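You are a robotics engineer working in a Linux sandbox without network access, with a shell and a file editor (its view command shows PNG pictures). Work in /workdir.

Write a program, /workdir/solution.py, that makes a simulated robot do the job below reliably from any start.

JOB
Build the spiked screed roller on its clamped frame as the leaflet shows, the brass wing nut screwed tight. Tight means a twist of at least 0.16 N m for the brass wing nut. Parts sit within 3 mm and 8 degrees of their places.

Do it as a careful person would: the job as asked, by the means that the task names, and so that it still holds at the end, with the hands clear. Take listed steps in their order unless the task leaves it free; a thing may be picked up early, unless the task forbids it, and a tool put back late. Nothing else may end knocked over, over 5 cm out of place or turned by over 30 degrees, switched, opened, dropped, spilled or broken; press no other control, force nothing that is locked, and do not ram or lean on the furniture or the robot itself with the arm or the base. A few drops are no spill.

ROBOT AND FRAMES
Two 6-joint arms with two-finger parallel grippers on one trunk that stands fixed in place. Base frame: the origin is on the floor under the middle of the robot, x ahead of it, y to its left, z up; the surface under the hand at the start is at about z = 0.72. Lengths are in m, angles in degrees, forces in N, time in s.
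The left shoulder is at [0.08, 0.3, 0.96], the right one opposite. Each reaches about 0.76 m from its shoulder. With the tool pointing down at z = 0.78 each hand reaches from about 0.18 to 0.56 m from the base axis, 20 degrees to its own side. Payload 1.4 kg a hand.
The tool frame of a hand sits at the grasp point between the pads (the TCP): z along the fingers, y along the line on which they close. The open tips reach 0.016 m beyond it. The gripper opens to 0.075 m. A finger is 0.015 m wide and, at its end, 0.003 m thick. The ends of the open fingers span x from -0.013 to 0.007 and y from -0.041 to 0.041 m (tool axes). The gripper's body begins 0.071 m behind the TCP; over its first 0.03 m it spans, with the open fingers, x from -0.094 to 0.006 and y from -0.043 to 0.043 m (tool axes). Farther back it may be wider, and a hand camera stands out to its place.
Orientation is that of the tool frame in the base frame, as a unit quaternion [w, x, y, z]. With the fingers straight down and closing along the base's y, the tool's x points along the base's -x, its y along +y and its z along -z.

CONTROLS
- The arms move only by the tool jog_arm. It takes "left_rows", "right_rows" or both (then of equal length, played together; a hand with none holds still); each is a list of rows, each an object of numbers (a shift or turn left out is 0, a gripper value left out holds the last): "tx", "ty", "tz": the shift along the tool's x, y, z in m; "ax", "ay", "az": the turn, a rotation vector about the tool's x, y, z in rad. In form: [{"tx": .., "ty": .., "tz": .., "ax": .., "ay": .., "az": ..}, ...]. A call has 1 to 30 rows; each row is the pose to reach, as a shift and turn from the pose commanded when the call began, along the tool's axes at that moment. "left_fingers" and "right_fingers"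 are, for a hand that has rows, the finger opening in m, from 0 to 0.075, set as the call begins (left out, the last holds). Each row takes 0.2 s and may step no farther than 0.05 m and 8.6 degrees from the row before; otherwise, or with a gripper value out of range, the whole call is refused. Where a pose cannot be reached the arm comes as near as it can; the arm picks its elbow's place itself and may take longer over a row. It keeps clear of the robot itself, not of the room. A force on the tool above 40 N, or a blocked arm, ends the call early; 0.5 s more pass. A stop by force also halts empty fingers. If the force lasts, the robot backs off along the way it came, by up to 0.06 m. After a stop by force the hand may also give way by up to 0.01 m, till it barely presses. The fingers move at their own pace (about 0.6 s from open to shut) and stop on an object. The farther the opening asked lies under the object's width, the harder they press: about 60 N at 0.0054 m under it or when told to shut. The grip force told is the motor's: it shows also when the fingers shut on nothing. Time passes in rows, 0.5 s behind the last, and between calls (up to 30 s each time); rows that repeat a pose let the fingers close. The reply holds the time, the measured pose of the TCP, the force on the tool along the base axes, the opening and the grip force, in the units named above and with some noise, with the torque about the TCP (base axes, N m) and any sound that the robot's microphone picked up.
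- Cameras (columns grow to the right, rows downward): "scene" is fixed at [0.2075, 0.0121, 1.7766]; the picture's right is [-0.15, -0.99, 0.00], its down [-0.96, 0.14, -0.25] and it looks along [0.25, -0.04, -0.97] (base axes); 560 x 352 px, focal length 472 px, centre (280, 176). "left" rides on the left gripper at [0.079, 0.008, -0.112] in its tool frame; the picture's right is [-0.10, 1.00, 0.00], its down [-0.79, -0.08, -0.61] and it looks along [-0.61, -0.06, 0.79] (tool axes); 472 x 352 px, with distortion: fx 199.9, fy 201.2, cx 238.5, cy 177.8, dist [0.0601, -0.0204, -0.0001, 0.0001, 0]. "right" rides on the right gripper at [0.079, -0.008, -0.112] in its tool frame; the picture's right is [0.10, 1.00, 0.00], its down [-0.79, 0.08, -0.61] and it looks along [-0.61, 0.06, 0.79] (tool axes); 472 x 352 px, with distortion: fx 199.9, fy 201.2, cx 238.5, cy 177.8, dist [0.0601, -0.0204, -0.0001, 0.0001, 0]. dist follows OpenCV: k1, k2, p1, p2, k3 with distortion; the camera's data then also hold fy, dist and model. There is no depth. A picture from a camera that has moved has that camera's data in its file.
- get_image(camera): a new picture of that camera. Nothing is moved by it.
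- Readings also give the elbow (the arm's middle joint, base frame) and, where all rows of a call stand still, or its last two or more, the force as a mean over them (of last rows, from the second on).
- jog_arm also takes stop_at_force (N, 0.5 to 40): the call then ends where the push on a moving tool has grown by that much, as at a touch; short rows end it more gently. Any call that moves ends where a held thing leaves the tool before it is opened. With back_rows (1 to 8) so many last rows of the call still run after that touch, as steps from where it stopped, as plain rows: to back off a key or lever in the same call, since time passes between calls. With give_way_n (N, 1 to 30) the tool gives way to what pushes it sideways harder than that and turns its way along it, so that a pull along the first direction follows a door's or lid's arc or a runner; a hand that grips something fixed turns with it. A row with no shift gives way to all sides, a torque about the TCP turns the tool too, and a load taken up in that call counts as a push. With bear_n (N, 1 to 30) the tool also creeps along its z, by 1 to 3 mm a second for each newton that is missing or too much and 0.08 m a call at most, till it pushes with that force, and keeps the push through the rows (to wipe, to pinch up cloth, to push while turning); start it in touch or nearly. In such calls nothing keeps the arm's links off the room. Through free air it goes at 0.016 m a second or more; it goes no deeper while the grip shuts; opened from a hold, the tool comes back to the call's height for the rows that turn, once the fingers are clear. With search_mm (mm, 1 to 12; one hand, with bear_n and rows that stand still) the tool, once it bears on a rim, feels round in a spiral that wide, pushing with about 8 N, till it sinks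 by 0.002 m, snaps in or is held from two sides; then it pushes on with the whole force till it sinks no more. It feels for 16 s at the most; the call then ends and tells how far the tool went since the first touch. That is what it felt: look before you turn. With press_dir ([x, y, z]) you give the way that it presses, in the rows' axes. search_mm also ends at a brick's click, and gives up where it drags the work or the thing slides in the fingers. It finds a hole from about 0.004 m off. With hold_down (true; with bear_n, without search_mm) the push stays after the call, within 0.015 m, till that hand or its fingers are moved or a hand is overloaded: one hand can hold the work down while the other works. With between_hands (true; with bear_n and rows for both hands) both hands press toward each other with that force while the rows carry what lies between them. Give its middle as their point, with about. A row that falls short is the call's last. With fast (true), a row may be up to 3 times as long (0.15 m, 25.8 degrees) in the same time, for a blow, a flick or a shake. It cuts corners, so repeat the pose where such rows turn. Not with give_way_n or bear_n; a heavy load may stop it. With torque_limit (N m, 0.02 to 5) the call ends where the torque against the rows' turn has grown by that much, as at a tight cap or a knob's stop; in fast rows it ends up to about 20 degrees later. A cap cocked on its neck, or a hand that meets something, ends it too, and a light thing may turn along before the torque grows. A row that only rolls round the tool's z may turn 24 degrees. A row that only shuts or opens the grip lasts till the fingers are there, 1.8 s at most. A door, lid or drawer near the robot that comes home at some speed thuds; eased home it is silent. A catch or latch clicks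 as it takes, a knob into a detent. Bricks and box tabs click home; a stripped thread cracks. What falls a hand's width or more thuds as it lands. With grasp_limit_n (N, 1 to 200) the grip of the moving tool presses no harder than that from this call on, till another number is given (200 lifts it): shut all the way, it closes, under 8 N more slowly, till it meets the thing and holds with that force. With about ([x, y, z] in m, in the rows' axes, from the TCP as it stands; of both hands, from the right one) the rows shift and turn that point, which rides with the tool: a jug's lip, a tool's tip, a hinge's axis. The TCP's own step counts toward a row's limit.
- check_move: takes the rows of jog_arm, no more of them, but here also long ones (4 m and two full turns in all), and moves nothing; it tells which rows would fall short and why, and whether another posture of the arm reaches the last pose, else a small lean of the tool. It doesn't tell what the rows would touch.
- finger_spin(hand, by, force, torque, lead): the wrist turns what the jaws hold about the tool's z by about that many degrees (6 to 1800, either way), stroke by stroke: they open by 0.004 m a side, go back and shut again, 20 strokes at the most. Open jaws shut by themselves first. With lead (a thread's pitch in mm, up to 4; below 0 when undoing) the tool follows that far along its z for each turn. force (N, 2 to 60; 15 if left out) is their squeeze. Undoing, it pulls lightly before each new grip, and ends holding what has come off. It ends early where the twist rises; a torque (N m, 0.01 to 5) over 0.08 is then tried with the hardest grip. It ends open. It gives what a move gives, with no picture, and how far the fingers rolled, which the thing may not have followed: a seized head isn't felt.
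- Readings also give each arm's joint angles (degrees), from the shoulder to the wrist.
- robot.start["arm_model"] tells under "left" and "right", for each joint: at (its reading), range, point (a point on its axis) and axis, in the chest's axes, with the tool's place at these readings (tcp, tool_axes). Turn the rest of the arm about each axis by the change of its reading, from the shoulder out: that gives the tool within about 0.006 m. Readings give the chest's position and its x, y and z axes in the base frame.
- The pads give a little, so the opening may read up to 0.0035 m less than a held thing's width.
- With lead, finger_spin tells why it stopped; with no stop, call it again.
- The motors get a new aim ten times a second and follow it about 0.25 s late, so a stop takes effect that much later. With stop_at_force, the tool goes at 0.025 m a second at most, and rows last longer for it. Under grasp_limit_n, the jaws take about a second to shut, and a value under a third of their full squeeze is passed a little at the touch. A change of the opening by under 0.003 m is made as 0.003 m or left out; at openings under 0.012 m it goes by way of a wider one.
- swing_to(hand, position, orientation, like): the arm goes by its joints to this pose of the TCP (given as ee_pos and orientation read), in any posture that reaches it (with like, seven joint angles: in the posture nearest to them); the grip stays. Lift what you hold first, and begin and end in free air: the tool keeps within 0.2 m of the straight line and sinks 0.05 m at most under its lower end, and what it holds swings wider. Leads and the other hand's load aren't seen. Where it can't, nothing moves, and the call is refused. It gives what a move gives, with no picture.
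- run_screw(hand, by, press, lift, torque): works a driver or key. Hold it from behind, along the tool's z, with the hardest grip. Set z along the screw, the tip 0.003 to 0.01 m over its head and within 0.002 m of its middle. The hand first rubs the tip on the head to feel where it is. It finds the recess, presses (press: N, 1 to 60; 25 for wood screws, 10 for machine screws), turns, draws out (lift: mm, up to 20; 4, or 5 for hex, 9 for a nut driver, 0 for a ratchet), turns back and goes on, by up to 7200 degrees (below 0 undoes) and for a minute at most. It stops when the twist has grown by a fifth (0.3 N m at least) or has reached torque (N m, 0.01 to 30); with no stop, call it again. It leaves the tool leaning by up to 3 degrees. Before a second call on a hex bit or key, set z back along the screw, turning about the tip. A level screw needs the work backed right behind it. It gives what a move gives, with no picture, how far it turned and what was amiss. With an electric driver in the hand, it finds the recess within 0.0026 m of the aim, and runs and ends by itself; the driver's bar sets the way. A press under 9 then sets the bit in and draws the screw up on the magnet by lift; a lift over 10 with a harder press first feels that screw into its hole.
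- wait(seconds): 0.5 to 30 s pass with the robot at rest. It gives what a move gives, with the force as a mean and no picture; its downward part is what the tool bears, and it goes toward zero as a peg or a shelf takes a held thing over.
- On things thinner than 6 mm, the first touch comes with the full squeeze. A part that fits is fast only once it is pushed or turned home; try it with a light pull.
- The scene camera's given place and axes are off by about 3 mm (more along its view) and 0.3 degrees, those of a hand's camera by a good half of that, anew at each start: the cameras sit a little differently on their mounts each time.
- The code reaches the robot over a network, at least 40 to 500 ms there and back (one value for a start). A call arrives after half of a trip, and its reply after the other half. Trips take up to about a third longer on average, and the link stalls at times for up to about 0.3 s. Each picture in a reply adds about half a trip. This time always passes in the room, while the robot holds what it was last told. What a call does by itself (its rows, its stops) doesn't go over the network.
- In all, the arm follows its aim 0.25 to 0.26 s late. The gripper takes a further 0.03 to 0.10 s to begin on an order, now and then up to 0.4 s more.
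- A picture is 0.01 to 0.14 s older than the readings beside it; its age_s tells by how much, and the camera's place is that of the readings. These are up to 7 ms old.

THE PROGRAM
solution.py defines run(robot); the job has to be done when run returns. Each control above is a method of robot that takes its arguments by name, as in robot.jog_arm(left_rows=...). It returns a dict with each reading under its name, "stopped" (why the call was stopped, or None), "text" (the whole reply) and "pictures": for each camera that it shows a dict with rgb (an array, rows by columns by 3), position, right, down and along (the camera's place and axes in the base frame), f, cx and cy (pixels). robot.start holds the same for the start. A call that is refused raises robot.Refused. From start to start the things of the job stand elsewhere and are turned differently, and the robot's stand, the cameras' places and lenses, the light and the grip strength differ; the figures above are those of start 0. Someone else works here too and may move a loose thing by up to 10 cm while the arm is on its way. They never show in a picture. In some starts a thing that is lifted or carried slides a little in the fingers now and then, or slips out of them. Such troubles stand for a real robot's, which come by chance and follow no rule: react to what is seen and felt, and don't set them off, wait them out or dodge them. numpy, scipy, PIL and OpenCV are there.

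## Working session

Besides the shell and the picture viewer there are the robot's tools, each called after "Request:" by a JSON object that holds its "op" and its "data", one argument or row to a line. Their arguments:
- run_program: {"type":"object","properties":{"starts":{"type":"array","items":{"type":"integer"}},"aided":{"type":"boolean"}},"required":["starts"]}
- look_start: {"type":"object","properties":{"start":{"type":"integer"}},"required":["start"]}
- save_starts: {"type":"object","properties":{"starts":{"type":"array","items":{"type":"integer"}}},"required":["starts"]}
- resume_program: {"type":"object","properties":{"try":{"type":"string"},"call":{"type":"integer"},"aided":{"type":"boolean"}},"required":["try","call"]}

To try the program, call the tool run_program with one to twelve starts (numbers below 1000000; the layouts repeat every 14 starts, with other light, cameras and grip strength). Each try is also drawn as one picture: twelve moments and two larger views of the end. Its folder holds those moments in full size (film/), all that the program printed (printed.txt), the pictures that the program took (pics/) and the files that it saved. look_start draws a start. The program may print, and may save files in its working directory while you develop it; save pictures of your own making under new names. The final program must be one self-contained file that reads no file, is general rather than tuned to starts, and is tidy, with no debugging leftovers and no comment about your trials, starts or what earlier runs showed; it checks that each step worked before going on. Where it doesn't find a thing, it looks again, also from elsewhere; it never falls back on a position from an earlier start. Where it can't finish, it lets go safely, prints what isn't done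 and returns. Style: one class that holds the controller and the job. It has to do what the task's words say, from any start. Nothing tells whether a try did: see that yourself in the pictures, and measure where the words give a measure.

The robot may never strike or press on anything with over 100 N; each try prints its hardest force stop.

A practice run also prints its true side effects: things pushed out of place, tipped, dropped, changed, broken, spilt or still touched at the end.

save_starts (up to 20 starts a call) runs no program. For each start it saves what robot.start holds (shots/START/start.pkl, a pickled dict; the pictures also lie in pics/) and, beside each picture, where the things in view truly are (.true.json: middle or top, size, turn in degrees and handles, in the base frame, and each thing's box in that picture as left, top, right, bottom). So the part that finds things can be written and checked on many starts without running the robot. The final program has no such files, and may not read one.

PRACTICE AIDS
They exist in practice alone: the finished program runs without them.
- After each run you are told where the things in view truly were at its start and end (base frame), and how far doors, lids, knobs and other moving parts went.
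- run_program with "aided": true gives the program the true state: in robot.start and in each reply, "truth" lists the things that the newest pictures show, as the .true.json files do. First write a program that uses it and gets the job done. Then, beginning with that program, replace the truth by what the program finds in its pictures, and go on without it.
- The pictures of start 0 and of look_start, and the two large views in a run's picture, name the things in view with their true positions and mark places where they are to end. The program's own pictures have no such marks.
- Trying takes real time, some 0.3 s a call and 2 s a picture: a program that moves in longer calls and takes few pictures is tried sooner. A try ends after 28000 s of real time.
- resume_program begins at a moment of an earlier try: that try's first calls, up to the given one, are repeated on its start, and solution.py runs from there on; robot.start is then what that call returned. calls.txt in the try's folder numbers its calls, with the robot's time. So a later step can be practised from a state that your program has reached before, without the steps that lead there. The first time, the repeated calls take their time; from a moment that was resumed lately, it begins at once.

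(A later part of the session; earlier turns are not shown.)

```bash
cd /workdir && cat src/c_control.py src/d_plan.py
```

```text
ORDER = ("disc", "core") + ("ring",) * 8 + ("disc", "collar", "nut")
PARKED = {hand: (np.array([0.19, 0.53 * SIDE[hand], 1.05]), tool(60 * DEG * SIDE[hand], 20 * DEG)) for hand in HANDS}
WIDEST, LEEWAY, PEG_CLEAR = 0.075, 0.014, 0.035
FULL_GRIP, LIGHT_GRIP = 200, 30
NUT_CLEAR, PITCH, FIRST_STROKE, WING_PLAY, TWIST = 0.056, 0.00125, 110 * DEG, 22 * DEG, 0.45


class RollerBuilder:
    """Drives both arms in calibrated coordinates and does the job with them.

    A step that did not work raises RuntimeError.
    """

    def __init__(self, robot):
        self.robot = robot
        self.reading = robot.start
        self.errors = {"left": ERROR_MEAN.copy(), "right": ERROR_MEAN.copy(), "scene": np.zeros(30)}
        self.command = {hand: self.read_pose(hand) for hand in HANDS}
        self.aim = {hand: self.pose(hand) for hand in HANDS}
        self.lead = {hand: np.zeros(3) for hand in HANDS}
        self.hand = None
        self.held = None
        self.frame = self.leaflet = self.block = None
        self.loose, self.bare_spots, self.built = [], [], []
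        self.cleared = 0.3
        self.core_yaw = 0.0
        self.searches = 0

    # ------------------------------------------------------------ moving

    def read_pose(self, hand):
        R = Rotation.from_quat(np.roll(self.reading[hand + "_orientation"], -1)).as_matrix()
        return np.array(self.reading[hand + "_ee_pos"], float), R

    def as_true(self, hand, p, R):
        return corrected(hand, self.errors[hand], inverse(hand, p, R)[0], p, R)

    def as_read(self, hand, p, R):
        p_read, R_read = p, R
        for _ in range(3):
            p_true, R_true = self.as_true(hand, p_read, R_read)
            p_read, R_read = p_read + p - p_true, R @ back(R_true) @ R_read
        return p_read, R_read

    def pose(self, hand):
        """Where the tool truly is."""
        return self.as_true(hand, *self.read_pose(hand))

    def opening(self, hand):
        return self.reading[hand + "_gripper_width"]

    def commands(self, hand, poses, step):
        """The commanded poses, a row apart, that lead through these true poses."""
        legs, last = [], self.command[hand]
        for p, R in poses:
            legs.append(between(last, self.as_read(hand, p + self.lead[hand], R), step))
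            last = legs[-1][0][-1], legs[-1][1][-1]
        return np.concatenate([leg[0] for leg in legs]), np.concatenate([leg[1] for leg in legs])

    def rows(self, hand, p, R):
        p0, R0 = self.command[hand]
        return {hand + "_rows": [dict(zip(("tx", "ty", "tz", "ax", "ay", "az"), row))
                                 for row in np.c_[(p - p0) @ R0, turn_vector(R0.T @ R)].tolist()]}

    def follow(self, hand, poses, step=0.03, **options):
        """Takes the tool through these poses. False if it was stopped on the way."""
        p, R = self.commands(hand, poses, step)
        for first in range(0, len(p), 30):
            ps, Rs = p[first:first + 30], R[first:first + 30]
            self.reading = self.robot.jog_arm(**self.rows(hand, ps, Rs), **options)
            if self.reading["stopped"]:
                self.command[hand], self.aim[hand] = self.read_pose(hand), self.pose(hand)
                return False
            self.command[hand] = ps[-1], Rs[-1]
        self.aim[hand] = poses[-1]
        return True

    def glide(self, hand, poses, step=0.03):
        """A move through free air."""
        if not self.follow(hand, poses, step):
            raise RuntimeError("a move was stopped: " + self.reading["stopped"])

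    def shift(self, hand, by, step=0.01):
        p, R = self.aim[hand]
        self.glide(hand, [(p + by, R)], step)

    def settle(self, hand, within=0.001, tries=4):
        """Leads the soft arm by as much as it lags until it is where it was sent. Gives what is still missing."""
        for _ in range(tries):
            missing = self.aim[hand][0] - self.pose(hand)[0]
            if length(missing * [1, 1, 0.5]) < within:
                break
            self.lead[hand] = (self.lead[hand] + 0.8 * missing.clip(-0.008, 0.008)).clip(-0.016, 0.016)
            self.glide(hand, [self.aim[hand]])
        return self.aim[hand][0] - self.pose(hand)[0]

    def grip(self, hand, opening, force=FULL_GRIP):
        still = [np.array([value] * 2) for value in self.command[hand]]
        self.reading = self.robot.jog_arm(**self.rows(hand, *still), grasp_limit_n=force,
                                          **{hand + "_fingers": float(min(opening, WIDEST))})
        if self.reading["stopped"]:
            self.command[hand] = self.read_pose(hand)
        return self.opening(hand)

    def swing(self, hand, p, R):
        """Goes by the joints, high above the table. False if the pose cannot be had."""
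        read = self.as_read(hand, p, R)
        q, margin = inverse(hand, *read)
        if margin < 3 * DEG:
            return False
        q, sign = q / DEG, -SIDE[hand]
        try:
            self.reading = self.robot.swing_to(
                hand=hand, position=read[0].tolist(), orientation=np.roll(Rotation.from_matrix(read[1]).as_quat(), 1).tolist(),
                like=np.array([sign * q[0], q[1], 0, q[2], q[3], sign * q[4] + 90, sign * q[5]]).tolist())
        except self.robot.Refused:
            return False
        stopped = self.reading["stopped"]
        self.command[hand], self.aim[hand] = (self.read_pose(hand), self.pose(hand)) if stopped else (read, (p, R))
        return not stopped

    def rise(self, hand):
        """Lifts a hand from where it begins to above everything on the table, and parks it."""
        p, R = self.aim[hand]
        self.glide(hand, [(p + 0.05 * Z, R), (at_height(p - 0.04 * heading(tool_yaw(R)), 1.03), tool(tool_yaw(R), 25 * DEG))])
        self.swing(hand, *PARKED[hand])

    def travel(self, goal, then=()):
        """Takes the working hand to the goal on a clear way. False if it cannot get there or to the poses after it."""
        for way in itertools.islice(self.ways(self.hand, goal), 4):
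            p, R = self.commands(self.hand, way + list(then), 0.03)
            some = np.unique(np.linspace(0, len(p) - 1, 30).round().astype(int))
            if "every row is in reach" in self.robot.check_move(**self.rows(self.hand, p[some], R[some]))["text"]:
                self.glide(self.hand, way)
                return True
        return False

    def use(self, hand):
        """Makes this the working hand, or with None neither; the other one is parked."""
        if self.hand not in (None, hand) and not self.travel(PARKED[self.hand]):
            raise RuntimeError("there is no clear way to park the %s hand" % self.hand)
        self.hand = hand

    # ------------------------------------------------------------ looking

    def look(self, camera):
        picture = self.robot.get_image(camera=camera)["pictures"][camera]
        view = make_view(camera, picture, self.opening(camera) if camera in HANDS else None)
        view.q = inverse(camera, *self.read_pose(camera))[0] if camera in HANDS else np.zeros(6)
        self.place_camera(view)
        view.clear = clear_pixels(view)
        return view

    def place_camera(self, view):
        view.p, view.R = corrected_camera(view.camera, self.errors[view.camera], view.q, *view.read)

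    def survey(self, centre, poses):
        """Pictures of the work from above by both hands, taken in postures that differ in every joint."""
        views = []
        for hand in HANDS:
            toward = bearing(centre - SHOULDER[hand])
            for swing, out, z, tilt, aside, roll in poses:
                p = at_height(SHOULDER[hand] + out * heading(toward + swing * DEG), z)
                yaw = bearing(centre + 0.25 * heading(toward) - p) + aside * DEG
                if self.swing(hand, p, tool(yaw, tilt * DEG) @ spin(2, roll * DEG)):
                    self.reading = self.robot.wait(seconds=0.5)
                    views.append(self.look(hand))
            self.swing(hand, *PARKED[hand])
        return views

    def recalibrate(self, views, marks, sightings, softness):
        self.errors, marks = adjust(self.errors, marks, sightings, softness)
        for view in views:
            self.place_camera(view)
        return marks

    def calibrate(self, views, marks):
        """Finds the arms' errors from where the rings show in the views; `marks` are the rings' rough places."""
        middle = CUES["ring"][0] * Z
        blobs = [(view, project(view, peaks(evidence([view], "ring"), 12, 0.08) + middle)) for view in views]
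        marks = marks + middle
        for gate in (30, 14, 6):
            sightings = []
            for view, pixels in blobs:
                gaps = length(project(view, marks)[:, None] - pixels)
                sightings += [(view, i, pixels[gaps[i].argmin()]) for i in range(len(marks))
                              if len(pixels) and gaps[i].min() < gate and gaps[:, gaps[i].argmin()].argmin() == i]
            marks = self.recalibrate(views, marks, sightings, gate / 10)
        rings = [fit_turning(nearest_views(views, p, 4), SHAPES["ring"], p, RESTS["ring"], 0.002) for p in marks - middle]
        sightings = [(view, i, sighting(view, SHAPES["ring"], ring.p, ring.R, 0.002)) for i, ring in enumerate(rings)
                     for view in nearest_views(views, ring.p, 24)]
        sightings = [s for s in sightings if s[2] is not None]
        if len(sightings) < 50:
            raise RuntimeError("the rings do not show well enough to calibrate the arms")
        self.recalibrate(views, np.array([ring.p for ring in rings]), sightings, 0.3)
        for hand in HANDS:
            self.aim[hand] = self.as_true(hand, *self.command[hand])

    def take_stock(self, views):
        """Finds the parts that are still to be fitted."""
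        x, y, _ = np.moveaxis((GRID[:, :] - self.frame.p) @ self.frame.R, -1, 0)
        allowed = (x > -0.25) & (abs(y) < 0.48) & ((GRID - self.leaflet.p) @ self.leaflet.R[:, 0] < 0)
        allowed &= (abs(x - 0.03) > 0.05) | (abs(y) > 0.04)
        self.loose = []
        for kind in ("ring", "core", "disc", "nut", "collar"):
            wanted = ORDER[len(self.built):].count(kind)
            found = find(views, kind, wanted + 3, allowed)[:wanted] if wanted else []
            for thing in found:
                if thing.likeness > LEAST_LIKENESS[kind]:
                    self.loose.append(thing)
                    self.cleared = max(self.cleared, abs((thing.p - self.frame.p) @ self.frame.R[:, 1]) + 0.05)
                    allowed = allowed & (apart(GRID, middle_of(thing)) > RADIUS[kind] + 0.004)
                    if kind == "core" and upright(thing):
                        self.block = thing.p

    def get_bearings(self):
        """Calibrates the arms and finds the frame and the parts."""
        for hand in HANDS:
            self.rise(hand)
        views = [self.look("scene")]
        marks = np.array([ring.p for ring in find(views, "ring", 14)[:8]])
        if len(marks) < 4:
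            raise RuntimeError("the rings are not in sight")
        views += self.survey(marks.mean(0), SURVEY)
        self.calibrate(views, marks)
        self.frame = find_frame(views)
        if self.frame.score < 0.2:
            raise RuntimeError("the frame is not in sight")
        self.leaflet = find_leaflet(views, self.frame)
        self.take_stock(views)
        places = np.array([at_height(thing.p, TABLE) for thing in self.loose])
        self.bare_spots = np.array([(a + b) / 2 for a, b in itertools.combinations_with_replacement(places, 2)])

    def search(self):
        """Looks for the loose parts anew, from other places each time."""
        self.use(None)
        self.searches += 1
        self.take_stock([self.look("scene")] + self.survey(self.frame.p, SURVEY[self.searches % 2::2]))

    # ------------------------------------------------------------ planning

    def seat(self):
        """The height at which the next part's foot comes to rest."""
        return TABLE + AXLE_SHOULDER + sum(HEIGHT[kind] for kind in self.built if kind != "core")

    def posts(self, without=None, axle=True):
        posts = posts_of_frame(self.frame) + [post for thing in self.loose if thing is not without for post in posts_of(thing)]
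        if self.block is not None:
            posts += [(*self.block[:2], 0.04, TABLE, TABLE + BLOCK_HEIGHT)]
            if not (without and without.kind == "core" and upright(without)):
                posts += [(*self.block[:2], 0.005, TABLE, TABLE + 0.04)]
        if axle:
            x, y, _ = self.frame.p
            posts += [(x, y, 0.005, TABLE, TIP), (x, y, 0.029 if "ring" in self.built else 0.02, TABLE, self.seat())]
            if "core" in self.built:
                posts += [(x, y, 0.012, TABLE, CORE_TOP)]
            if "nut" in self.built:
                posts += [(x, y, 0.02, TABLE, TIP + HEIGHT["nut"])]
        return np.array(posts)

    def room(self, hand, p, R, opening, posts, held=None):
        """For each pose, how far the arm keeps from things, from its joints' limits and from the robot's body."""
        balls = hand_balls(hand, opening)
        if held:
            levels = np.linspace(0, HEIGHT[held.kind], 2 + int(HEIGHT[held.kind] / 0.02))
            rim = np.vstack([circle(RADIUS[held.kind], z, 8) for z in levels]) @ held.R.T + held.p
            balls = np.vstack([balls, np.c_[rim, np.zeros(len(rim))]])
        arm = arm_balls(hand, inverse(hand, p, R)[0])
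        points = np.hstack([balls[:, :3] @ back(R) + p[:, None], arm]).astype(np.float32)
        radii = np.r_[balls[:, 3], np.full(arm.shape[1], 0.034)]
        board = (points - self.leaflet.p) @ self.leaflet.R @ spin(1, LEAFLET_LEAN)
        beside = (points - self.frame.p) @ self.frame.R
        gaps = np.minimum.reduce([post_distance(points, posts.astype(np.float32)),
                                  box_distance(board, np.array([-0.007, -0.22, -0.1]), np.array([1, 0.22, 0.32])),
                                  np.maximum(self.cleared - abs(beside[..., 1]), beside[..., 2] - 0.021),
                                  np.where(radii > 0, beside[..., 2], 1)]) - radii
        body = box_distance(points, np.array([-1, -0.42, 0.8]), np.array([0.145, 0.42, 0.96])) - radii
        return Record(things=gaps.min(1), joints=inverse(hand, *self.as_read(hand, p, R))[1], body=body.min(1))

    def burden(self, hand, ps, R, opening, posts, held=None):
        """For tools with the axes R, the strain in the worst of several places that each has to pass."""
        cost = np.zeros(len(R))
        for p in ps:
            cost[inverse(hand, p, R)[1] < -6 * DEG] = np.inf
        for p in ps:
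            able = np.isfinite(cost)
            if able.any():
                cost[able] = np.maximum(cost[able], strain(self.room(hand, p[able], R[able], opening, posts, held)))
        return cost

    def ways(self, hand, goal):
        """Clear ways from where the hand is to the goal, as lists of poses, the shortest first."""
        start, posts = self.aim[hand], self.posts()

        def room(p, R):
            return self.room(hand, p, R, self.opening(hand), posts, self.held)

        def stations(pose):
            p, R = pose
            yaw, reach = bearing(p - SHOULDER[hand]), apart(p, SHOULDER[hand])
            return [pose] + [(at_height(SHOULDER[hand] + out * heading(yaw), z), axes)
                             for z in (0.87, 0.99, 1.07) if z > p[2] - 0.03
                             for out in (reach, reach - 0.07, 0.34) for axes in (R, tool(yaw, 35 * DEG))]

        ends = np.array([start[0], goal[0]])
        at_ends = room(ends, np.array([start[1], goal[1]])).things
        firsts, lasts, known = stations(start), stations(goal), {}

        def clear(a, b):
            if (id(a), id(b)) not in known:
                p, R = between(a, b, 0.02)
                wanted = (at_ends - 0.004 + 0.15 * length(p[:, None] - ends)).min(1).clip(None, 0.022)
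                left = room(p, R)
                known[id(a), id(b)] = ((left.things > wanted) & (left.joints > DEG) & (left.body > -0.04)).all()
            return known[id(a), id(b)]

        options = [[start, a, b, goal] for a in firsts for b in lasts]
        for way in sorted(options, key=lambda way: sum(map(effort, way, way[1:]))):
            if clear(start, way[1]) and clear(way[2], goal) and clear(way[1], way[2]):
                yield [pose for before, pose in zip(way, way[1:]) if pose is not before]

    def plan_fitting(self, hand, held):
        """The tool's axes for lowering the held part along the axle, and how low its foot can be brought.

        None if there are none. The nut needs room for its first clockwise stroke as well.
        """
        R = spin(2, self.core_yaw + np.arange(0, 360, 60 if held.kind == "ring" else 10) * DEG) @ held.R.T
        lowest = max(self.seat(), TIP - (held.p[2] + 0.052) / max(-held.R[2, 2], 0.1))
        over, low = (at_height(self.frame.p, z) - R @ held.p for z in (TIP + 0.03, lowest))
        away = 0.06 * heading(tool_yaw(R))
        cost = self.burden(hand, [low, over, low - away], R, WIDTH[held.kind] + LEEWAY, self.posts(axle=False))
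        cost += (lowest - self.seat()) / 0.03 + (wrap(tool_yaw(R) - bearing(self.frame.p - SHOULDER[hand])) / (30 * DEG)) ** 2
        if held.kind == "nut":
            cost = np.mean([np.roll(cost, k) for k in range(round(FIRST_STROKE / (10 * DEG)) + 1)], 0)
        best = (cost + effort(self.aim[hand], (over, R))).argmin()
        return Record(R=R[best], lowest=lowest, cost=cost[best]) if np.isfinite(cost[best]) else None

    def plan_turning(self):
        """The hands and tilts for turning the nut, each with the yaws between which it can swing, the widest first."""
        options = []
        for hand, tilt in itertools.product(HANDS, np.array([50, 45, 55, 60]) * DEG):
            middle, swings = bearing(self.frame.p - SHOULDER[hand]), np.arange(0, 85, 5) * DEG
            R = tool(middle + np.r_[swings, -swings], tilt)
            room = self.room(hand, gripping(self.frame.p, R, self.seat()), R, NUT_CLEAR, self.posts(axle=False))
            free = ((room.joints > 6 * DEG) & (room.things > 0.008) & (room.body > 0)).reshape(2, -1)
            up, down = swings[np.maximum(free.cumprod(1).sum(1) - 1, 0)]
            options.append(Record(hand=hand, tilt=tilt, first=middle + up, last=middle - down))
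        return sorted(options, key=lambda option: -round(min(option.first - option.last, 140 * DEG) + 0.1 * (option.hand == self.hand), 3))

    def plan_grasps(self, thing, uses=("fit", "raise", "shift")):
        """The ways to take the thing, the best first."""
        grasps, posts = [], self.posts(thing)
        lift = PEG_CLEAR if thing.kind == "core" and upright(thing) else 0.003
        for style, hand in itertools.product(grip_styles(thing), HANDS):
            if style.use not in uses or style.short and any(grasp.cost < 8 for grasp in grasps):
                continue
            tilts = TILTS[TILTS < -15 * DEG] if style.use == "raise" else TILTS
            yaws, tilts = (a.ravel() for a in np.meshgrid(style.yaws, tilts))
            R, opening = tool(yaws, tilts), min(style.width + LEEWAY - 0.6 * style.short, WIDEST)
            ahead = heading(yaws) * np.copysign(1, tilts)[:, None]
            p = gripping(style.point, R, TABLE) - style.short * ahead
            cost = self.burden(hand, [p, p + lift * Z], R, opening, posts) + effort(self.aim[hand], (p, R))
            able = np.flatnonzero(np.isfinite(cost))
            if not len(able):
                continue
            backs = np.array([0.0, 0.03, 0.06, -0.03])
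            readies = [p[able] + max(lift, 0.025) * Z - back * ahead[able] for back in backs]
            views = [ready + 0.055 * Z - np.copysign(0.03, back) * ahead[able] for ready, back in zip(readies, backs)]
            ways = np.array([self.burden(hand, [view, ready, (view + ready) / 2, (ready + p[able]) / 2], R[able], opening, posts)
                             + 10 * abs(back) for ready, view, back in zip(readies, views, backs)])
            fittings = {}
            for n, (i, way) in enumerate(zip(able, ways.argmin(0))):
                held, use = in_hand(style.part, p[i], R[i]), style.use
                total = cost[i] + 0.5 * ways[way, n] + (tilts[i] > 47 * DEG)
                if use == "fit":
                    key = tilts[i], thing.kind == "ring" and round(yaws[i] / DEG) % 60
                    if key not in fittings:
                        fittings[key] = self.plan_fitting(hand, held)
                    use = "fit" if fittings[key] else "shift"
                    total += fittings[key].cost if fittings[key] else 0
                if np.isfinite(total) and use in uses:
                    grasps.append(Record(thing=thing, hand=hand, use=use, held=held, width=style.width, opening=opening,
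                                         force=LIGHT_GRIP if style.short else FULL_GRIP, cost=total + 12 * (use == "shift"),
                                         R=R[i], p=p[i], lift=lift, ready=readies[way][n], view=views[way][n]))
        return sorted(grasps, key=lambda grasp: grasp.cost)

    def plan_set_down(self, hand, held, stand_up):
        """Poses at which to let go of the held part so that it can be taken better, the best first."""
        tilt = tool_tilt(self.aim[hand][1])
        tilt = min(tilt + 90 * DEG, STEEPEST) if stand_up else tilt
        posts = self.posts()
        spots = self.bare_spots[post_distance(self.bare_spots + 0.003 * Z, posts) > RADIUS[held.kind] + 0.025]
        chance = np.random.default_rng(self.searches)
        spots, yaws = spots[chance.integers(len(spots), size=600)], chance.uniform(-np.pi, np.pi, 600)
        R = tool(yaws, tilt)
        lowest = (R[0, 2] @ np.vstack([np.vstack(SHAPES[held.kind][0].pieces) @ held.R.T + held.p, FINGER_CORNERS]).T).min()
        p = spots - R @ middle_of(held)
        p[:, 2] = TABLE + 0.0015 - lowest
        cost = self.burden(hand, [p, p + 0.06 * Z], R, self.opening(hand) + LEEWAY, posts)
        options = []
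        for i in np.flatnonzero(cost < np.percentile(cost[np.isfinite(cost)], 60) + 0.5)[:24] if np.isfinite(cost).any() else ():
            lands = landed(in_room(held, p[i], R[i]))
            onward = self.plan_grasps(lands, ("fit", "raise"))
            options.append(Record(p=p[i], R=R[i], lands=lands, cost=cost[i] + (onward[0].cost if onward else 100)))
        return sorted(options, key=lambda option: option.cost)
```

```bash
cd /workdir && cat src/e_job.py dev/hook.py dev/tail1.py dev/tail2.py dev/data.py dev/v_log.py
```

```text
    # ------------------------------------------------------------ taking parts

    def forget(self, thing):
        self.loose = [other for other in self.loose if other is not thing]

    def approach(self, things):
        """Brings a hand to where it can look at one of these things and take it. Gives the grasp."""
        ranked = [(grasp.cost + rank / 4, grasp) for thing in things
                  for rank, grasp in enumerate(self.plan_grasps(thing)) if rank & (rank + 1) == 0]
        for _, grasp in sorted(ranked, key=lambda entry: entry[0])[:12]:
            self.use(grasp.hand)
            if abs(self.opening(grasp.hand) - grasp.opening) > 0.003:
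                self.grip(grasp.hand, grasp.opening)
            if self.travel((grasp.view, grasp.R), then=[(grasp.ready, grasp.R), (grasp.p, grasp.R)]):
                return grasp
        raise RuntimeError("the %s cannot be reached" % things[0].kind)

    def locate(self, thing):
        """Measures a loose part anew with the working hand's camera."""
        kind = thing.kind
        found = fit_turning([self.look(self.hand)], SHAPES[kind], at_height(middle_of(thing), TABLE), RESTS[kind], 0.0025)
        if found.score < LEAST_SCORE[kind]:
            raise RuntimeError("the %s is not where it was" % kind)
        thing.p, thing.R = found.p, found.R

    def pick_up(self, grasp):
        hand, R = grasp.hand, grasp.R
        self.glide(hand, [(grasp.ready, R)])
        self.settle(hand, 0.002, 2)
        self.glide(hand, [(grasp.p, R)], 0.01)
        if length(self.settle(hand)) > 0.005:
            raise RuntimeError("something is in the fingers' way")
        missing = self.aim[hand][0] - self.pose(hand)[0]
        width = self.grip(hand, 0, grasp.force)
        if width < 0.006 or grasp.use != "shift" and abs(width - grasp.width) > 0.004:
            raise RuntimeError("the fingers missed the %s" % grasp.held.kind)
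        self.forget(grasp.thing)
        self.held = held = grasp.held
        held.p = held.p + missing @ R * [1, 0, 1]
        if held.kind == "core":
            held.R = np.c_[Y, np.cross(held.R[:, 2], Y), held.R[:, 2]]
        self.shift(hand, grasp.lift * Z)
        self.glide(hand, [(grasp.ready, R), (grasp.view, R)], 0.015)

    def measure_held(self, view):
        """Finds how the part sits in the fingers, in case it has slid."""
        held, (p, R) = self.held, self.pose(self.hand)
        if self.opening(self.hand) < 0.006:
            raise RuntimeError("the %s has left the fingers" % held.kind)
        part = in_room(held, p, R)
        lever = part.p - p - 0.012 * R[:, 2]

        def attempt(scale, blurs):
            turns = [2 * scale * DEG * R[:, 1]] + [2 * DEG * part.R[:, 2]] * (held.kind in ("ring", "nut"))
            shifts = [0.0015 * scale * R[:, 0], 0.0015 * scale * R[:, 2], 0.001 * R[:, 1]]
            return fit([view], SHAPES[held.kind], part.p, part.R, freedom(shifts, turns, lever), blurs, 0.01)

        near, far = attempt(1, (1.3, 0.5)), attempt(4, (3, 1.3, 0.5))
        found = far if far.score > 1.15 * near.score else near
        if found.score < LEAST_SCORE[held.kind]:
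            raise RuntimeError("the %s does not sit in the fingers as it should" % held.kind)
        found.kind = held.kind
        self.held = in_hand(found, p, R)

    def let_go(self, away):
        """Opens the fingers and draws them back. Gives where the part was let go."""
        hand = self.hand
        part, self.held = in_room(self.held, *self.pose(hand)), None
        self.grip(hand, max(self.opening(hand), WIDTH[part.kind]) + LEEWAY)
        self.shift(hand, away, 0.015)
        return part

    def set_down(self, stand_up=False):
        """Puts the held part on a bare spot of the table, turned so that it can be taken well."""
        hand = self.hand
        for spot in self.plan_set_down(hand, self.held, stand_up)[:8]:
            if self.travel((spot.p + 0.06 * Z, spot.R), then=[(spot.p, spot.R)]):
                self.glide(hand, [(spot.p + 0.012 * Z, spot.R)], 0.015)
                self.settle(hand, 0.002, 2)
                self.glide(hand, [(spot.p, spot.R)], 0.004)
                self.settle(hand, 0.001, 2)
                self.loose.append(landed(self.let_go(0.06 * Z)))
                return
        raise RuntimeError("there is no place to put the %s down" % self.held.kind)

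    def fetch(self, kind):
        """Gets a part of this kind into a hand, held so that it can go onto the axle."""
        for _ in range(5):
            things = [thing for thing in self.loose if thing.kind == kind]
            if not things:
                raise RuntimeError("no %s is in sight" % kind)
            thing = self.approach(things).thing
            self.locate(thing)
            grasp = self.approach([thing])
            self.pick_up(grasp)
            if grasp.use == "fit":
                return
            if grasp.use == "raise":
                self.measure_held(self.look(self.hand))
            self.set_down(grasp.use == "raise")
        raise RuntimeError("the %s cannot be taken in a useful way" % kind)

    # ------------------------------------------------------------ fitting parts

    def foot(self):
        """Where the held part's foot is."""
        return in_room(self.held, *self.pose(self.hand)).p

    def holding(self, foot, R):
        """The tool's pose that puts the held part's foot there."""
        return foot - R @ self.held.p, R

    def sight_axle(self, view):
        """Where the axle stands, as this view shows it."""
        bare = max(self.seat(), CORE_TOP if "core" in self.built else TIP - 0.04)
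        shape = solid([cylinder(0.004, bare - TABLE, AXLE_TIP, 16)])
        across = heading(bearing(self.frame.p - view.p) + np.pi / 2)
        return fit([view], shape, self.frame.p, self.frame.R, freedom([0.0015 * across]), stiffness=0.01).p

    def line_up(self, aside, twist):
        """Holds the part over the axle's tip and corrects it sideways by eye. Gives how low it can be taken.

        The joints have play that the readings do not show, so the hand always comes in from the same side.
        """
        hand, kind = self.hand, self.held.kind
        over, R, miss = at_height(self.frame.p, TIP + 0.015 + 0.4 * RADIUS[kind]), None, 0.0
        for looks_left in range(6, -1, -1):
            plan = self.plan_fitting(hand, self.held)
            if not plan:
                break
            wanted = spin(2, twist) @ plan.R
            if R is None or looks_left and length(turn_vector(wanted.T @ R)) > 2 * DEG:
                R, miss = wanted, 0.0
                if not self.travel(self.holding(over, R), then=[self.holding(at_height(over, plan.lowest), R)]):
                    break
                self.settle(hand, 0.0015, 2)
            elif abs(miss) < 0.0005 or not looks_left:
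                return plan.lowest
            p = self.aim[hand][0] + miss * R[:, 1]
            self.glide(hand, [(p - side * R[:, 1], R) for side in (0.004, 0.004, 0.002, 0.001, 0, 0, 0)])
            view = self.look(hand)
            self.measure_held(view)
            miss = (self.sight_axle(view) - self.foot()) @ R[:, 1] + aside
        raise RuntimeError("the %s cannot be held over the axle" % kind)

    def sweep(self, mouth):
        """Sets the held part down short of `mouth` and wipes it across. Gives how deep it has dropped in."""
        hand, (p, R) = self.hand, self.aim[self.hand]
        ahead = heading(tool_yaw(R))
        centre = p + (mouth - self.foot()) @ (np.eye(3) - np.outer(R[:, 1], R[:, 1]))
        self.glide(hand, [(at_height(centre - 0.003 * ahead, p[2]), R), (centre - 0.005 * ahead + 0.004 * Z, R)], 0.008)
        path = [(-0.005 - 0.003 * share, 0.004 - 0.011 * share) for share in np.linspace(0.2, 1, 5)]
        path += [(x, -0.007) for x in np.linspace(-0.008, 0.006, 24)]
        self.glide(hand, [(centre + x * ahead + z * Z, R) for x, z in path])
        return mouth[2] - self.foot()[2]

    def press(self, by):
        """Sends the hand this far below where it is. The soft arm skates outward as it presses, so it aims a little short."""
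        p, R = self.pose(self.hand)[0], self.aim[self.hand][1]
        self.glide(self.hand, [(p - by * Z - 0.3 * by * heading(tool_yaw(R)), R)], 0.002)

    def lower(self, lowest):
        """Slides the held part down the axle, rocking it where it catches."""
        hand, R = self.hand, self.aim[self.hand][1]
        centre, catches = self.foot(), 0
        while catches < 3 and self.opening(hand) > 0.006 and self.foot()[2] > lowest + 0.002:
            before = self.foot()[2]
            goal = at_height(centre, max(before - (0.008 if catches else 0.02), lowest - 0.001))
            path = [self.holding(goal, R)]
            if catches:
                path += [self.holding(goal + 0.002 * heading(a), turned(2 * DEG * heading(a) + 2 * DEG * np.sin(a) * Z) @ R)
                         for a in np.arange(8) * np.pi / 4] + path
            if not self.follow(hand, path, 0.005):
                break
            catches = catches + 1 if self.foot()[2] > (before + goal[2]) / 2 else 0
        self.follow(hand, [(self.pose(hand)[0], R)])

    def screw_on(self):
        """Turns the nut on the axle's tip while pressing it down, and pulls to see whether the thread has taken it."""
        hand, centre = self.hand, self.foot()
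        outward = heading(bearing(centre - SHOULDER[hand]))
        turns = spin(2, -np.linspace(0, FIRST_STROKE, 18)) @ self.aim[hand][1]
        self.glide(hand, [self.holding(centre - 0.007 * Z - 0.002 * outward, R) for R in turns])
        level = self.foot()[2]
        self.shift(hand, 0.019 * Z, 0.003)
        if self.foot()[2] > level + 0.005:
            return False
        self.glide(hand, [self.pose(hand)], 0.004)
        return True

    def put_on(self):
        """Feels the held part onto the axle, takes it down as far as the hand can go and lets go."""
        hand, kind = self.hand, self.held.kind
        for aside, twist in ((0, 0), (1, 0), (-1, 0), (0, 1), (0, -1), (2, 0), (-2, 0)):
            lowest = self.line_up(0.0009 * aside, 6 * DEG * twist * (kind == "ring"))
            mouth = at_height(self.frame.p, CORE_TOP if kind == "ring" else TIP)
            depth = self.sweep(mouth)
            if kind == "nut":
                taken = self.screw_on()
            else:
                if depth > 0.0025:
                    self.press(0.007)
                taken = mouth[2] - self.foot()[2] > 0.005 and apart(mouth, self.foot()) < 0.008
                if taken:
                    self.lower(lowest)
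            if taken:
                part = self.let_go(0.02 * Z - 0.06 * heading(tool_yaw(self.aim[hand][1])))
                if kind in ("core", "ring", "nut"):
                    self.core_yaw = bearing(part.R[:, 0])
                return
            p, R = self.pose(hand)
            self.glide(hand, [(p + (TIP + 0.02 - self.foot()[2]) * Z, R)], 0.008)
        raise RuntimeError("the %s does not go onto the axle" % kind)

    def is_seated(self, kind):
        """Whether the working hand's camera shows this part in its place on the axle."""
        view = self.look(self.hand)
        if kind == "ring":
            levels = TABLE + AXLE_SHOULDER + HEIGHT["disc"] + HEIGHT["ring"] * np.arange(0.5, 10)
            around = self.frame.p + 0.0125 * heading(bearing(view.p - self.frame.p) + np.linspace(-20, 20, 5) * DEG)
            probes = np.array([[at_height(p, z) for p in around] for z in levels])
            blue = blueness(view.rgb)
            shown = sample(blue - np.median(blue), project(view, probes)).mean(1) > 0.4
            return (shown == (np.arange(len(levels)) <= self.built.count("ring"))).all()
        found = self.sight_fitted(view, kind, self.seat() + 0.005 * (kind == "nut"))
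        return found.score > LEAST_SCORE[kind]

    def sight_fitted(self, view, kind, level):
        across = heading(bearing(self.frame.p - view.p) + np.pi / 2)
        ways = freedom([0.001 * across, 0.0015 * Z], [4 * DEG * Z] * (kind in ("core", "nut")))
        return fit([view], SHAPES[kind], at_height(self.frame.p, level), spin(2, self.core_yaw), ways)

    # ------------------------------------------------------------ tightening

    def reach_nut(self):
        """Brings a hand up to the nut. Gives the plan for its strokes."""
        for plan in self.plan_turning():
            self.use(plan.hand)
            self.grip(plan.hand, NUT_CLEAR)
            poses = stroke(self.frame.p, TIP, plan.tilt, plan.last, plan.first)
            p, R = poses[0]
            if self.travel((p - 0.06 * heading(plan.last) + 0.02 * Z, R), then=poses):
                return plan
        raise RuntimeError("no hand can turn the nut")

    def tighten(self):
        """Turns the nut by its hub, stroke by stroke, until it resists with TWIST.

        Wings that stand more than WING_PLAY askew to the pads are pushed on by the closing fingers.
        """
        plan = self.reach_nut()
        hand, yaw, wound = plan.hand, plan.last, FIRST_STROKE
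        for _ in range(45):
            level = max(TIP - 0.0018 - PITCH * wound / (2 * np.pi), self.seat())
            wings = plan.first + 50 * DEG - (plan.first + 50 * DEG - self.core_yaw) % np.pi
            start = np.clip(wings + 10 * DEG, plan.last, plan.first)
            self.glide(hand, stroke(self.frame.p, level, plan.tilt, yaw, start))
            self.settle(hand, 0.0015, 2)
            idle = self.reading[hand + "_moment"][2]
            self.grip(hand, 0, LIGHT_GRIP)
            if self.reading[hand + "_moment"][2] - idle < TWIST:
                self.follow(hand, stroke(self.frame.p, level, plan.tilt, start, plan.last), torque_limit=TWIST)
            twist = self.reading[hand + "_moment"][2] - idle
            yaw = start + wrap(tool_yaw(self.pose(hand)[1]) - start)
            self.core_yaw = yaw + min(wings - start, WING_PLAY)
            wound += wings - self.core_yaw
            self.grip(hand, NUT_CLEAR)
            if twist > 0.8 * TWIST:
                break
        self.shift(hand, 0.02 * Z - 0.06 * heading(yaw), 0.015)
        found = self.sight_fitted(self.look(hand), "nut", self.seat() + 0.0015)
        print("tight", twist, wound / DEG, found.score, found.p[2] * 1000, wrap(bearing(found.R[:, 0]) - self.core_yaw) / DEG)

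    # ------------------------------------------------------------ the job

    def recover(self):
        """After a setback: frees the hand and takes stock anew."""
        hand = self.hand
        if self.held and self.opening(hand) > 0.006:
            self.set_down()
        elif hand:
            self.held = None
            self.grip(hand, WIDEST)
        self.search()

    def add(self, kind):
        self.fetch(kind)
        self.put_on()
        if not self.is_seated(kind):
            raise RuntimeError("the %s does not show in its place" % kind)
        self.built.append(kind)

    def build(self):
        setbacks, pending = 0, False
        while len(self.built) < len(ORDER):
            try:
                if pending:
                    self.recover()
                pending = False
                self.add(ORDER[len(self.built)])
            except RuntimeError as trouble:
                print("Setback:", trouble)
                setbacks, pending = setbacks + 1, True
                if setbacks > 4:
                    raise
        self.tighten()
        self.use(None)


# ======== development only
import pickle, time, zlib, sys, os, traceback
np.set_printoptions(precision=1, suppress=True, linewidth=200)
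NAME = dict(ring='spike ring', disc='end disc', collar='steel collar', core='six-sided core', nut='brass wing nut')
class Spy:
    def __init__(s, robot):
        s.r = robot; s.start = robot.start; s.Refused = robot.Refused; s.truth = robot.start.get('truth'); s.log = []; s.n = 0; s.last = robot.start; s.pics = 0
    def __getattr__(s, name):
        def call(**k):
            s.n += 1
            try: r = getattr(s.r, name)(**k)
            except s.Refused as e: print('  REFUSED', s.n, name, e); raise
            if name == 'get_image':
                s.truth = r.get('truth'); s.pics += 1
            elif 'time_s' in r and name != 'check_move': s.last = r
            if name == 'check_move' and 'every row is in reach' not in r['text']: print('  CHECK', s.n, r['text'][:200])
            if r.get('stopped'): print('  STOP', s.n, name, r['stopped'])
            if r.get('heard'): print('  HEARD', s.n, r['heard'])
            return r
        return call
def pack(view):
    d = {k: v for k, v in vars(view).items() if k in ('camera','read','p','R','opening','focal','middle','lens','q')}
    d['png'] = cv2.imencode('.png', view.rgb)[1]
    return d
_fit = fit
FITS = []
def fit(views, shape, p, R, ways, *a, **k):
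    r = _fit(views, shape, p, R, ways, *a, **k); FITS.append((p, R, r)); return r
class Dev(RollerBuilder):
    def say(s, *a): print('[%d %.0fs]' % (s.robot.n, s.robot.last['time_s']), *a, flush=True)
    def look(s, camera):
        v = RollerBuilder.look(s, camera); d = pack(v); d['truth'] = s.robot.truth; d['n'] = s.robot.n; d['tag'] = sys._getframe(1).f_code.co_name
        d['held'] = s.held and dict(vars(s.held)); d['built'] = list(s.built); d['core_yaw'] = s.core_yaw
        if camera in HANDS: d['tool'] = s.pose(camera)
        if s.frame is not None: d['frame'] = vars(s.frame)
        s.robot.log.append(d); s.last_view = d; return v
    def true(s, kind, near):
        T = [t for t in s.robot.truth or [] if t['name'].endswith(NAME[kind])]
        return min(T, key=lambda t: length(np.array(t['centre']) - near)) if T else None
    def versus(s, thing, R):
        t = s.true(thing.kind, middle_of(thing))
        if not t: return ''
        A = spin(2, tool_yaw(R)); per = dict(ring=60, core=60, nut=180).get(thing.kind)
        return 'vs truth %s tilt %.0f/%s' % ((middle_of(thing) - t['centre']) @ A * 1000, np.arccos(min(thing.R[2, 2], 1)) / DEG, t.get('tilt')) + (' dyaw %.0f' % wrap(bearing(thing.R[:, 0]) / DEG - t.get('yaw', 0), per) if per else '')
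    def approach(s, things):
        g = RollerBuilder.approach(s, things); s.say('approach', g.thing.kind, g.hand, g.use, 'yaw %.0f tilt %.0f cost %.1f' % (tool_yaw(g.R) / DEG, tool_tilt(g.R) / DEG, g.cost), g.thing.p * 1000); return g
    def locate(s, thing):
        p = thing.p; FITS.clear()
        try: RollerBuilder.locate(s, thing)
        finally: s.say('locate score %.2f moved' % max(f[2].score for f in FITS), (thing.p - p) @ spin(2, tool_yaw(s.aim[s.hand][1])) * 1000, s.versus(thing, s.aim[s.hand][1]))
    def pick_up(s, g):
        try: RollerBuilder.pick_up(s, g)
        finally: s.say('picked width %.4f lead' % s.opening(g.hand), s.lead[g.hand] * 1000)
    def measure_held(s, view):
        h = s.held; FITS.clear()
        try: RollerBuilder.measure_held(s, view)
        finally:
            p, R = s.pose(s.hand); A = spin(2, tool_yaw(R))
            s.say('held', ['%.2f' % f[2].score for f in FITS], 'change', (R @ (s.held.p - h.p)) @ A * 1000, turn_vector(s.held.R @ h.R.T) @ R.T @ A / DEG, s.versus(in_room(s.held, p, R), R))
    def sight_axle(s, view):
        a = RollerBuilder.sight_axle(s, view); A = spin(2, tool_yaw(s.aim[s.hand][1])); s.say('axle %.2f at %.1f, miss %.1f' % (FITS[-1][2].score, (a - s.frame.p) @ A[:, 1] * 1000, (a - s.foot()) @ A[:, 1] * 1000)); return a
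    def sweep(s, mouth):
        R = s.aim[s.hand][1]; d = RollerBuilder.sweep(s, mouth); s.say('sweep', s.held.kind, s.hand, (s.foot() - mouth) @ spin(2, tool_yaw(R)) * 1000, 'yaw %.0f off %.0f tilt %.0f' % (tool_yaw(R) / DEG, wrap(tool_yaw(R) - bearing(mouth - SHOULDER[s.hand])) / DEG, tool_tilt(R) / DEG)); return d
    def press(s, by):
        RollerBuilder.press(s, by); s.say('press', (s.foot() - at_height(s.frame.p, CORE_TOP if s.held.kind == 'ring' else TIP)) @ spin(2, tool_yaw(s.aim[s.hand][1])) * 1000)
    def add(s, kind):
        RollerBuilder.add(s, kind); s.checkpoint()
    def search(s):
        RollerBuilder.search(s); s.say('searched', [(t.kind, (t.p[:2] * 1000).round().tolist(), '%.2f' % t.likeness) for t in s.loose])
    def lower(s, lowest):
        n = s.robot.n; RollerBuilder.lower(s, lowest); s.say('lowered to %.4f of %.4f in %d calls' % (s.foot()[2], lowest, s.robot.n - n))
    def screw_on(s):
        r = RollerBuilder.screw_on(s); s.say('screw_on', r, (s.foot() - at_height(s.frame.p, TIP)) * 1000); return r
    def is_seated(s, kind):
        FITS.clear(); r = RollerBuilder.is_seated(s, kind)
        s.say('SEATED' if r else 'NOT SEATED', kind, [('%.2f' % f[2].score, (f[2].p - f[0]) * 1000) for f in FITS], [(t['name'][-4:], t['centre'][2]) for t in s.robot.truth or [] if apart(t['centre'], s.frame.p) < .012][-3:]); return r
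    def set_down(s, *a):
        RollerBuilder.set_down(s, *a); t = s.loose[-1]; s.say('set down', t.kind, t.p * 1000, 'upright' if upright(t) else 'lying')
    def grip(s, hand, opening, force=FULL_GRIP):
        before = s.reading[hand + '_moment'][2], tool_yaw(s.pose(hand)[1]) / DEG, s.opening(hand)
        w = RollerBuilder.grip(s, hand, opening, force)
        if 'nut' in s.built: s.say('  grip %.3f: before Mz %.2f yaw %.0f w %.4f, after Mz %.2f w %.4f' % (opening, *before, s.reading[hand + '_moment'][2], w))
        return w
    def checkpoint(s):
        pickle.dump({k: v for k, v in vars(s).items() if k not in ('robot', 'reading', 'last_view')}, open('state_%d.pkl' % s.robot.n, 'wb'))
        s.say('checkpoint', len(s.built), 'cpu %.0f' % time.process_time())
    def restore(s, path):
        vars(s).update(pickle.load(open(path, 'rb'))); s.robot.n = int(path.split('_')[-1][:-4])
    def dump(s): pickle.dump(s.robot.log, open('log.pkl', 'wb'))
def run(robot):
    b = Dev(Spy(robot))
    try:
        b.get_bearings(); b.checkpoint(); print('frame', b.frame.p * 1000, [(t.kind[:2], round(t.likeness, 2)) for t in b.loose])
        b.build()
    except Exception: print(traceback.format_exc())
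    b.dump(); print('END built', len(b.built), 'cpu %.0f' % time.process_time()); print('\n' * 40)
def zig(b, mouth, R, amp, periods):
    hand, ahead, side = b.hand, heading(tool_yaw(R)), R[:, 1]
    start = mouth - 0.005 * ahead + 0.004 * Z
    b.glide(hand, [b.holding(start, R)], 0.008)
    b.settle(hand, 0.001, 3)
    A = np.c_[ahead, side, Z]
    path = [(-0.003 * k / 4, 0, -0.011 * k / 4) for k in range(1, 5)]
    path += [(-0.003 + 0.013 * t, amp * np.sin(2 * np.pi * periods * t), -0.011) for t in np.linspace(0, 1, 25)[1:]]
    b.glide(hand, [b.holding(start + A @ v, R) for v in path])
    a = (b.foot() - mouth) @ A * 1000
    f = b.foot(); depth = mouth[2] - f[2]
    b.glide(hand, [b.holding(at_height(f, mouth[2] - 0.012) - (0.001 + 0.3 * (0.012 - depth)) * ahead, R)], 0.002)
    return a, (b.foot() - mouth) @ A * 1000
def spiral(b, mouth, R, back_):
    hand, ahead, side = b.hand, heading(tool_yaw(R)), R[:, 1]
    A = np.c_[ahead, side, Z]
    b.glide(hand, [b.holding(mouth - back_ * ahead + 0.003 * Z, R)], 0.008)
    b.settle(hand, 0.001, 3)
    still = [np.array([value] * 3) for value in b.command[hand]]
    t = b.reading['time_s']
    b.reading = b.robot.jog_arm(**b.rows(hand, *still), bear_n=5, search_mm=5, press_dir=(-Z @ b.command[hand][1]).tolist())
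    print(b.reading['text'][:330], b.reading['time_s'] - t)
    a = (b.foot() - mouth) @ A * 1000
    return a
def run(robot):
    b = Dev(Spy(robot)); b.restore('/workdir/runs/022_start0/state_91.pkl')
    try:
        b.fetch('disc'); print(b.frame.p)
        axle, plan = b.line_up(); R = plan.R; axle = b.frame.p
        for amp, periods in ((0, 1), (0.0025, 3), (0.0035, 3)):
            for dy in (0, 2, -2, 3.5, -3.5):
                r = zig(b, at_height(axle, TIP) + dy * 0.001 * R[:, 1], R, amp, periods)
                b.say('zig', amp, dy, *r)
                p, R1 = b.pose(b.hand); b.glide(b.hand, [(p + (TIP + 0.012 - b.foot()[2]) * Z, R)], 0.008)
        axle, plan = b.line_up()
        r = spiral(b, at_height(b.frame.p, TIP) + 0.002 * R[:, 1], R, 0.002); b.say('spiral', r)
    except Exception: print(traceback.format_exc())
    b.dump()
import sys,glob,pickle,os;sys.path[:0]=['/workdir/dev']
os.environ.setdefault('OMP_NUM_THREADS','1')
exec(''.join(open(f).read() for f in sorted(glob.glob('/workdir/src/*.py'))))
from mont import mont
np.set_printoptions(precision=2,suppress=True,linewidth=170)
def load(run):
    if isinstance(run,int): run=f'{18 if run<7 else 19:03d}_start{run}'
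    L=pickle.load(open(f'/workdir/runs/{run}/log.pkl','rb'));V=[]
    for l in L:
        v=Record(**l);v.rgb=cv2.imdecode(l['png'],1);v.clear=clear_pixels(v);V.append(v)
    return V
def things(V,name):
    return sorted({(tuple(t['centre']),t.get('yaw',0)) for v in V for t in v.truth or [] if t['name'].endswith(name)})
def bgr(v): return np.ascontiguousarray(v.rgb[...,::-1])
def draw(v,items,centre=None,size=60,zoom=5,flip=True):
    c=project(v,items[0][1] if centre is None else centre);x0,y0=int(c[0])-size//2,int(c[1])-size//2
    im=cv2.warpAffine(bgr(v),np.array([[zoom,0,-zoom*x0+(zoom-1)/2],[0,zoom,-zoom*y0+(zoom-1)/2]],float),(size*zoom,size*zoom),flags=cv2.INTER_CUBIC)
    for g,p,R in [(g,p,R) for shape,p,R in items for g in shape]:
        pts,n=outline(v,g.pieces,p,R);uv=project(v,pts@R.T+p)
        if not len(uv): continue
        for u,ok in zip(uv,sample(v.clear,uv[None])[0]): cv2.circle(im,tuple(np.round((u-[x0,y0])*zoom+(zoom-1)/2).astype(int).tolist()),0 if zoom<4 else 1,(0,255,0) if ok>.5 else (0,0,255),-1)
    return np.ascontiguousarray(im[::-1,::-1]) if flip and v.camera!='scene' else im
def offline(V):
    b=RollerBuilder.__new__(RollerBuilder);b.errors={"left": ERROR_MEAN.copy(), "right": ERROR_MEAN.copy(), "scene": np.zeros(30)};b.hand=b.held=b.frame=b.leaflet=b.block=None;b.loose=[];b.built=[];b.core_yaw=0.;b.cleared=.3;b.searches=0;b.aim=dict(PARKED);b.command=dict(PARKED);b.lead={h:np.zeros(3) for h in HANDS};b.reading={h+'_gripper_width':.075 for h in HANDS}
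    for v in V: b.place_camera(v)
    return b
def calibrated(i):
    V=load(i);b=offline(V);b.errors,b.marks=pickle.load(open(f'/tmp/cal{i}.pkl','rb'))[:2]
    for v in V: b.place_camera(v)
    return b,V
exec(open('/workdir/dev/data.py').read())
run,tag=sys.argv[1:3];size=int(sys.argv[3]) if sys.argv[3:] else 120;zoom=int(sys.argv[4]) if sys.argv[4:] else 3
ims=[]
for v in load(run):
    if v.tag in tag.split(',') and (len(sys.argv)<6 or str(v.n) in sys.argv[5].split(',')):
        items=[];c=None
        if v.held: h=Record(**v.held);t=in_room(h,*v.tool);items=[(SHAPES[h.kind],t.p,t.R)];c=t.p-.006*Z
        else: c=v.tool[0]+.06*v.tool[1][:,2]
        if v.tag!='locate' and hasattr(v,'frame'): items+=[(solid([cylinder(.004,AXLE_TIP-.03,AXLE_TIP,16)]),v.frame['p'],np.eye(3))]
        im=draw(v,items,c,size,zoom);cv2.putText(im,str(v.n),(3,14),0,.5,(0,255,255));ims.append(im)
k=1280//(size*zoom)
ims+=[ims[0]*0]*(-len(ims)%k)
cv2.imwrite('v/a.png',np.vstack([np.hstack(ims[i:i+k]) for i in range(0,len(ims),k)]))
```

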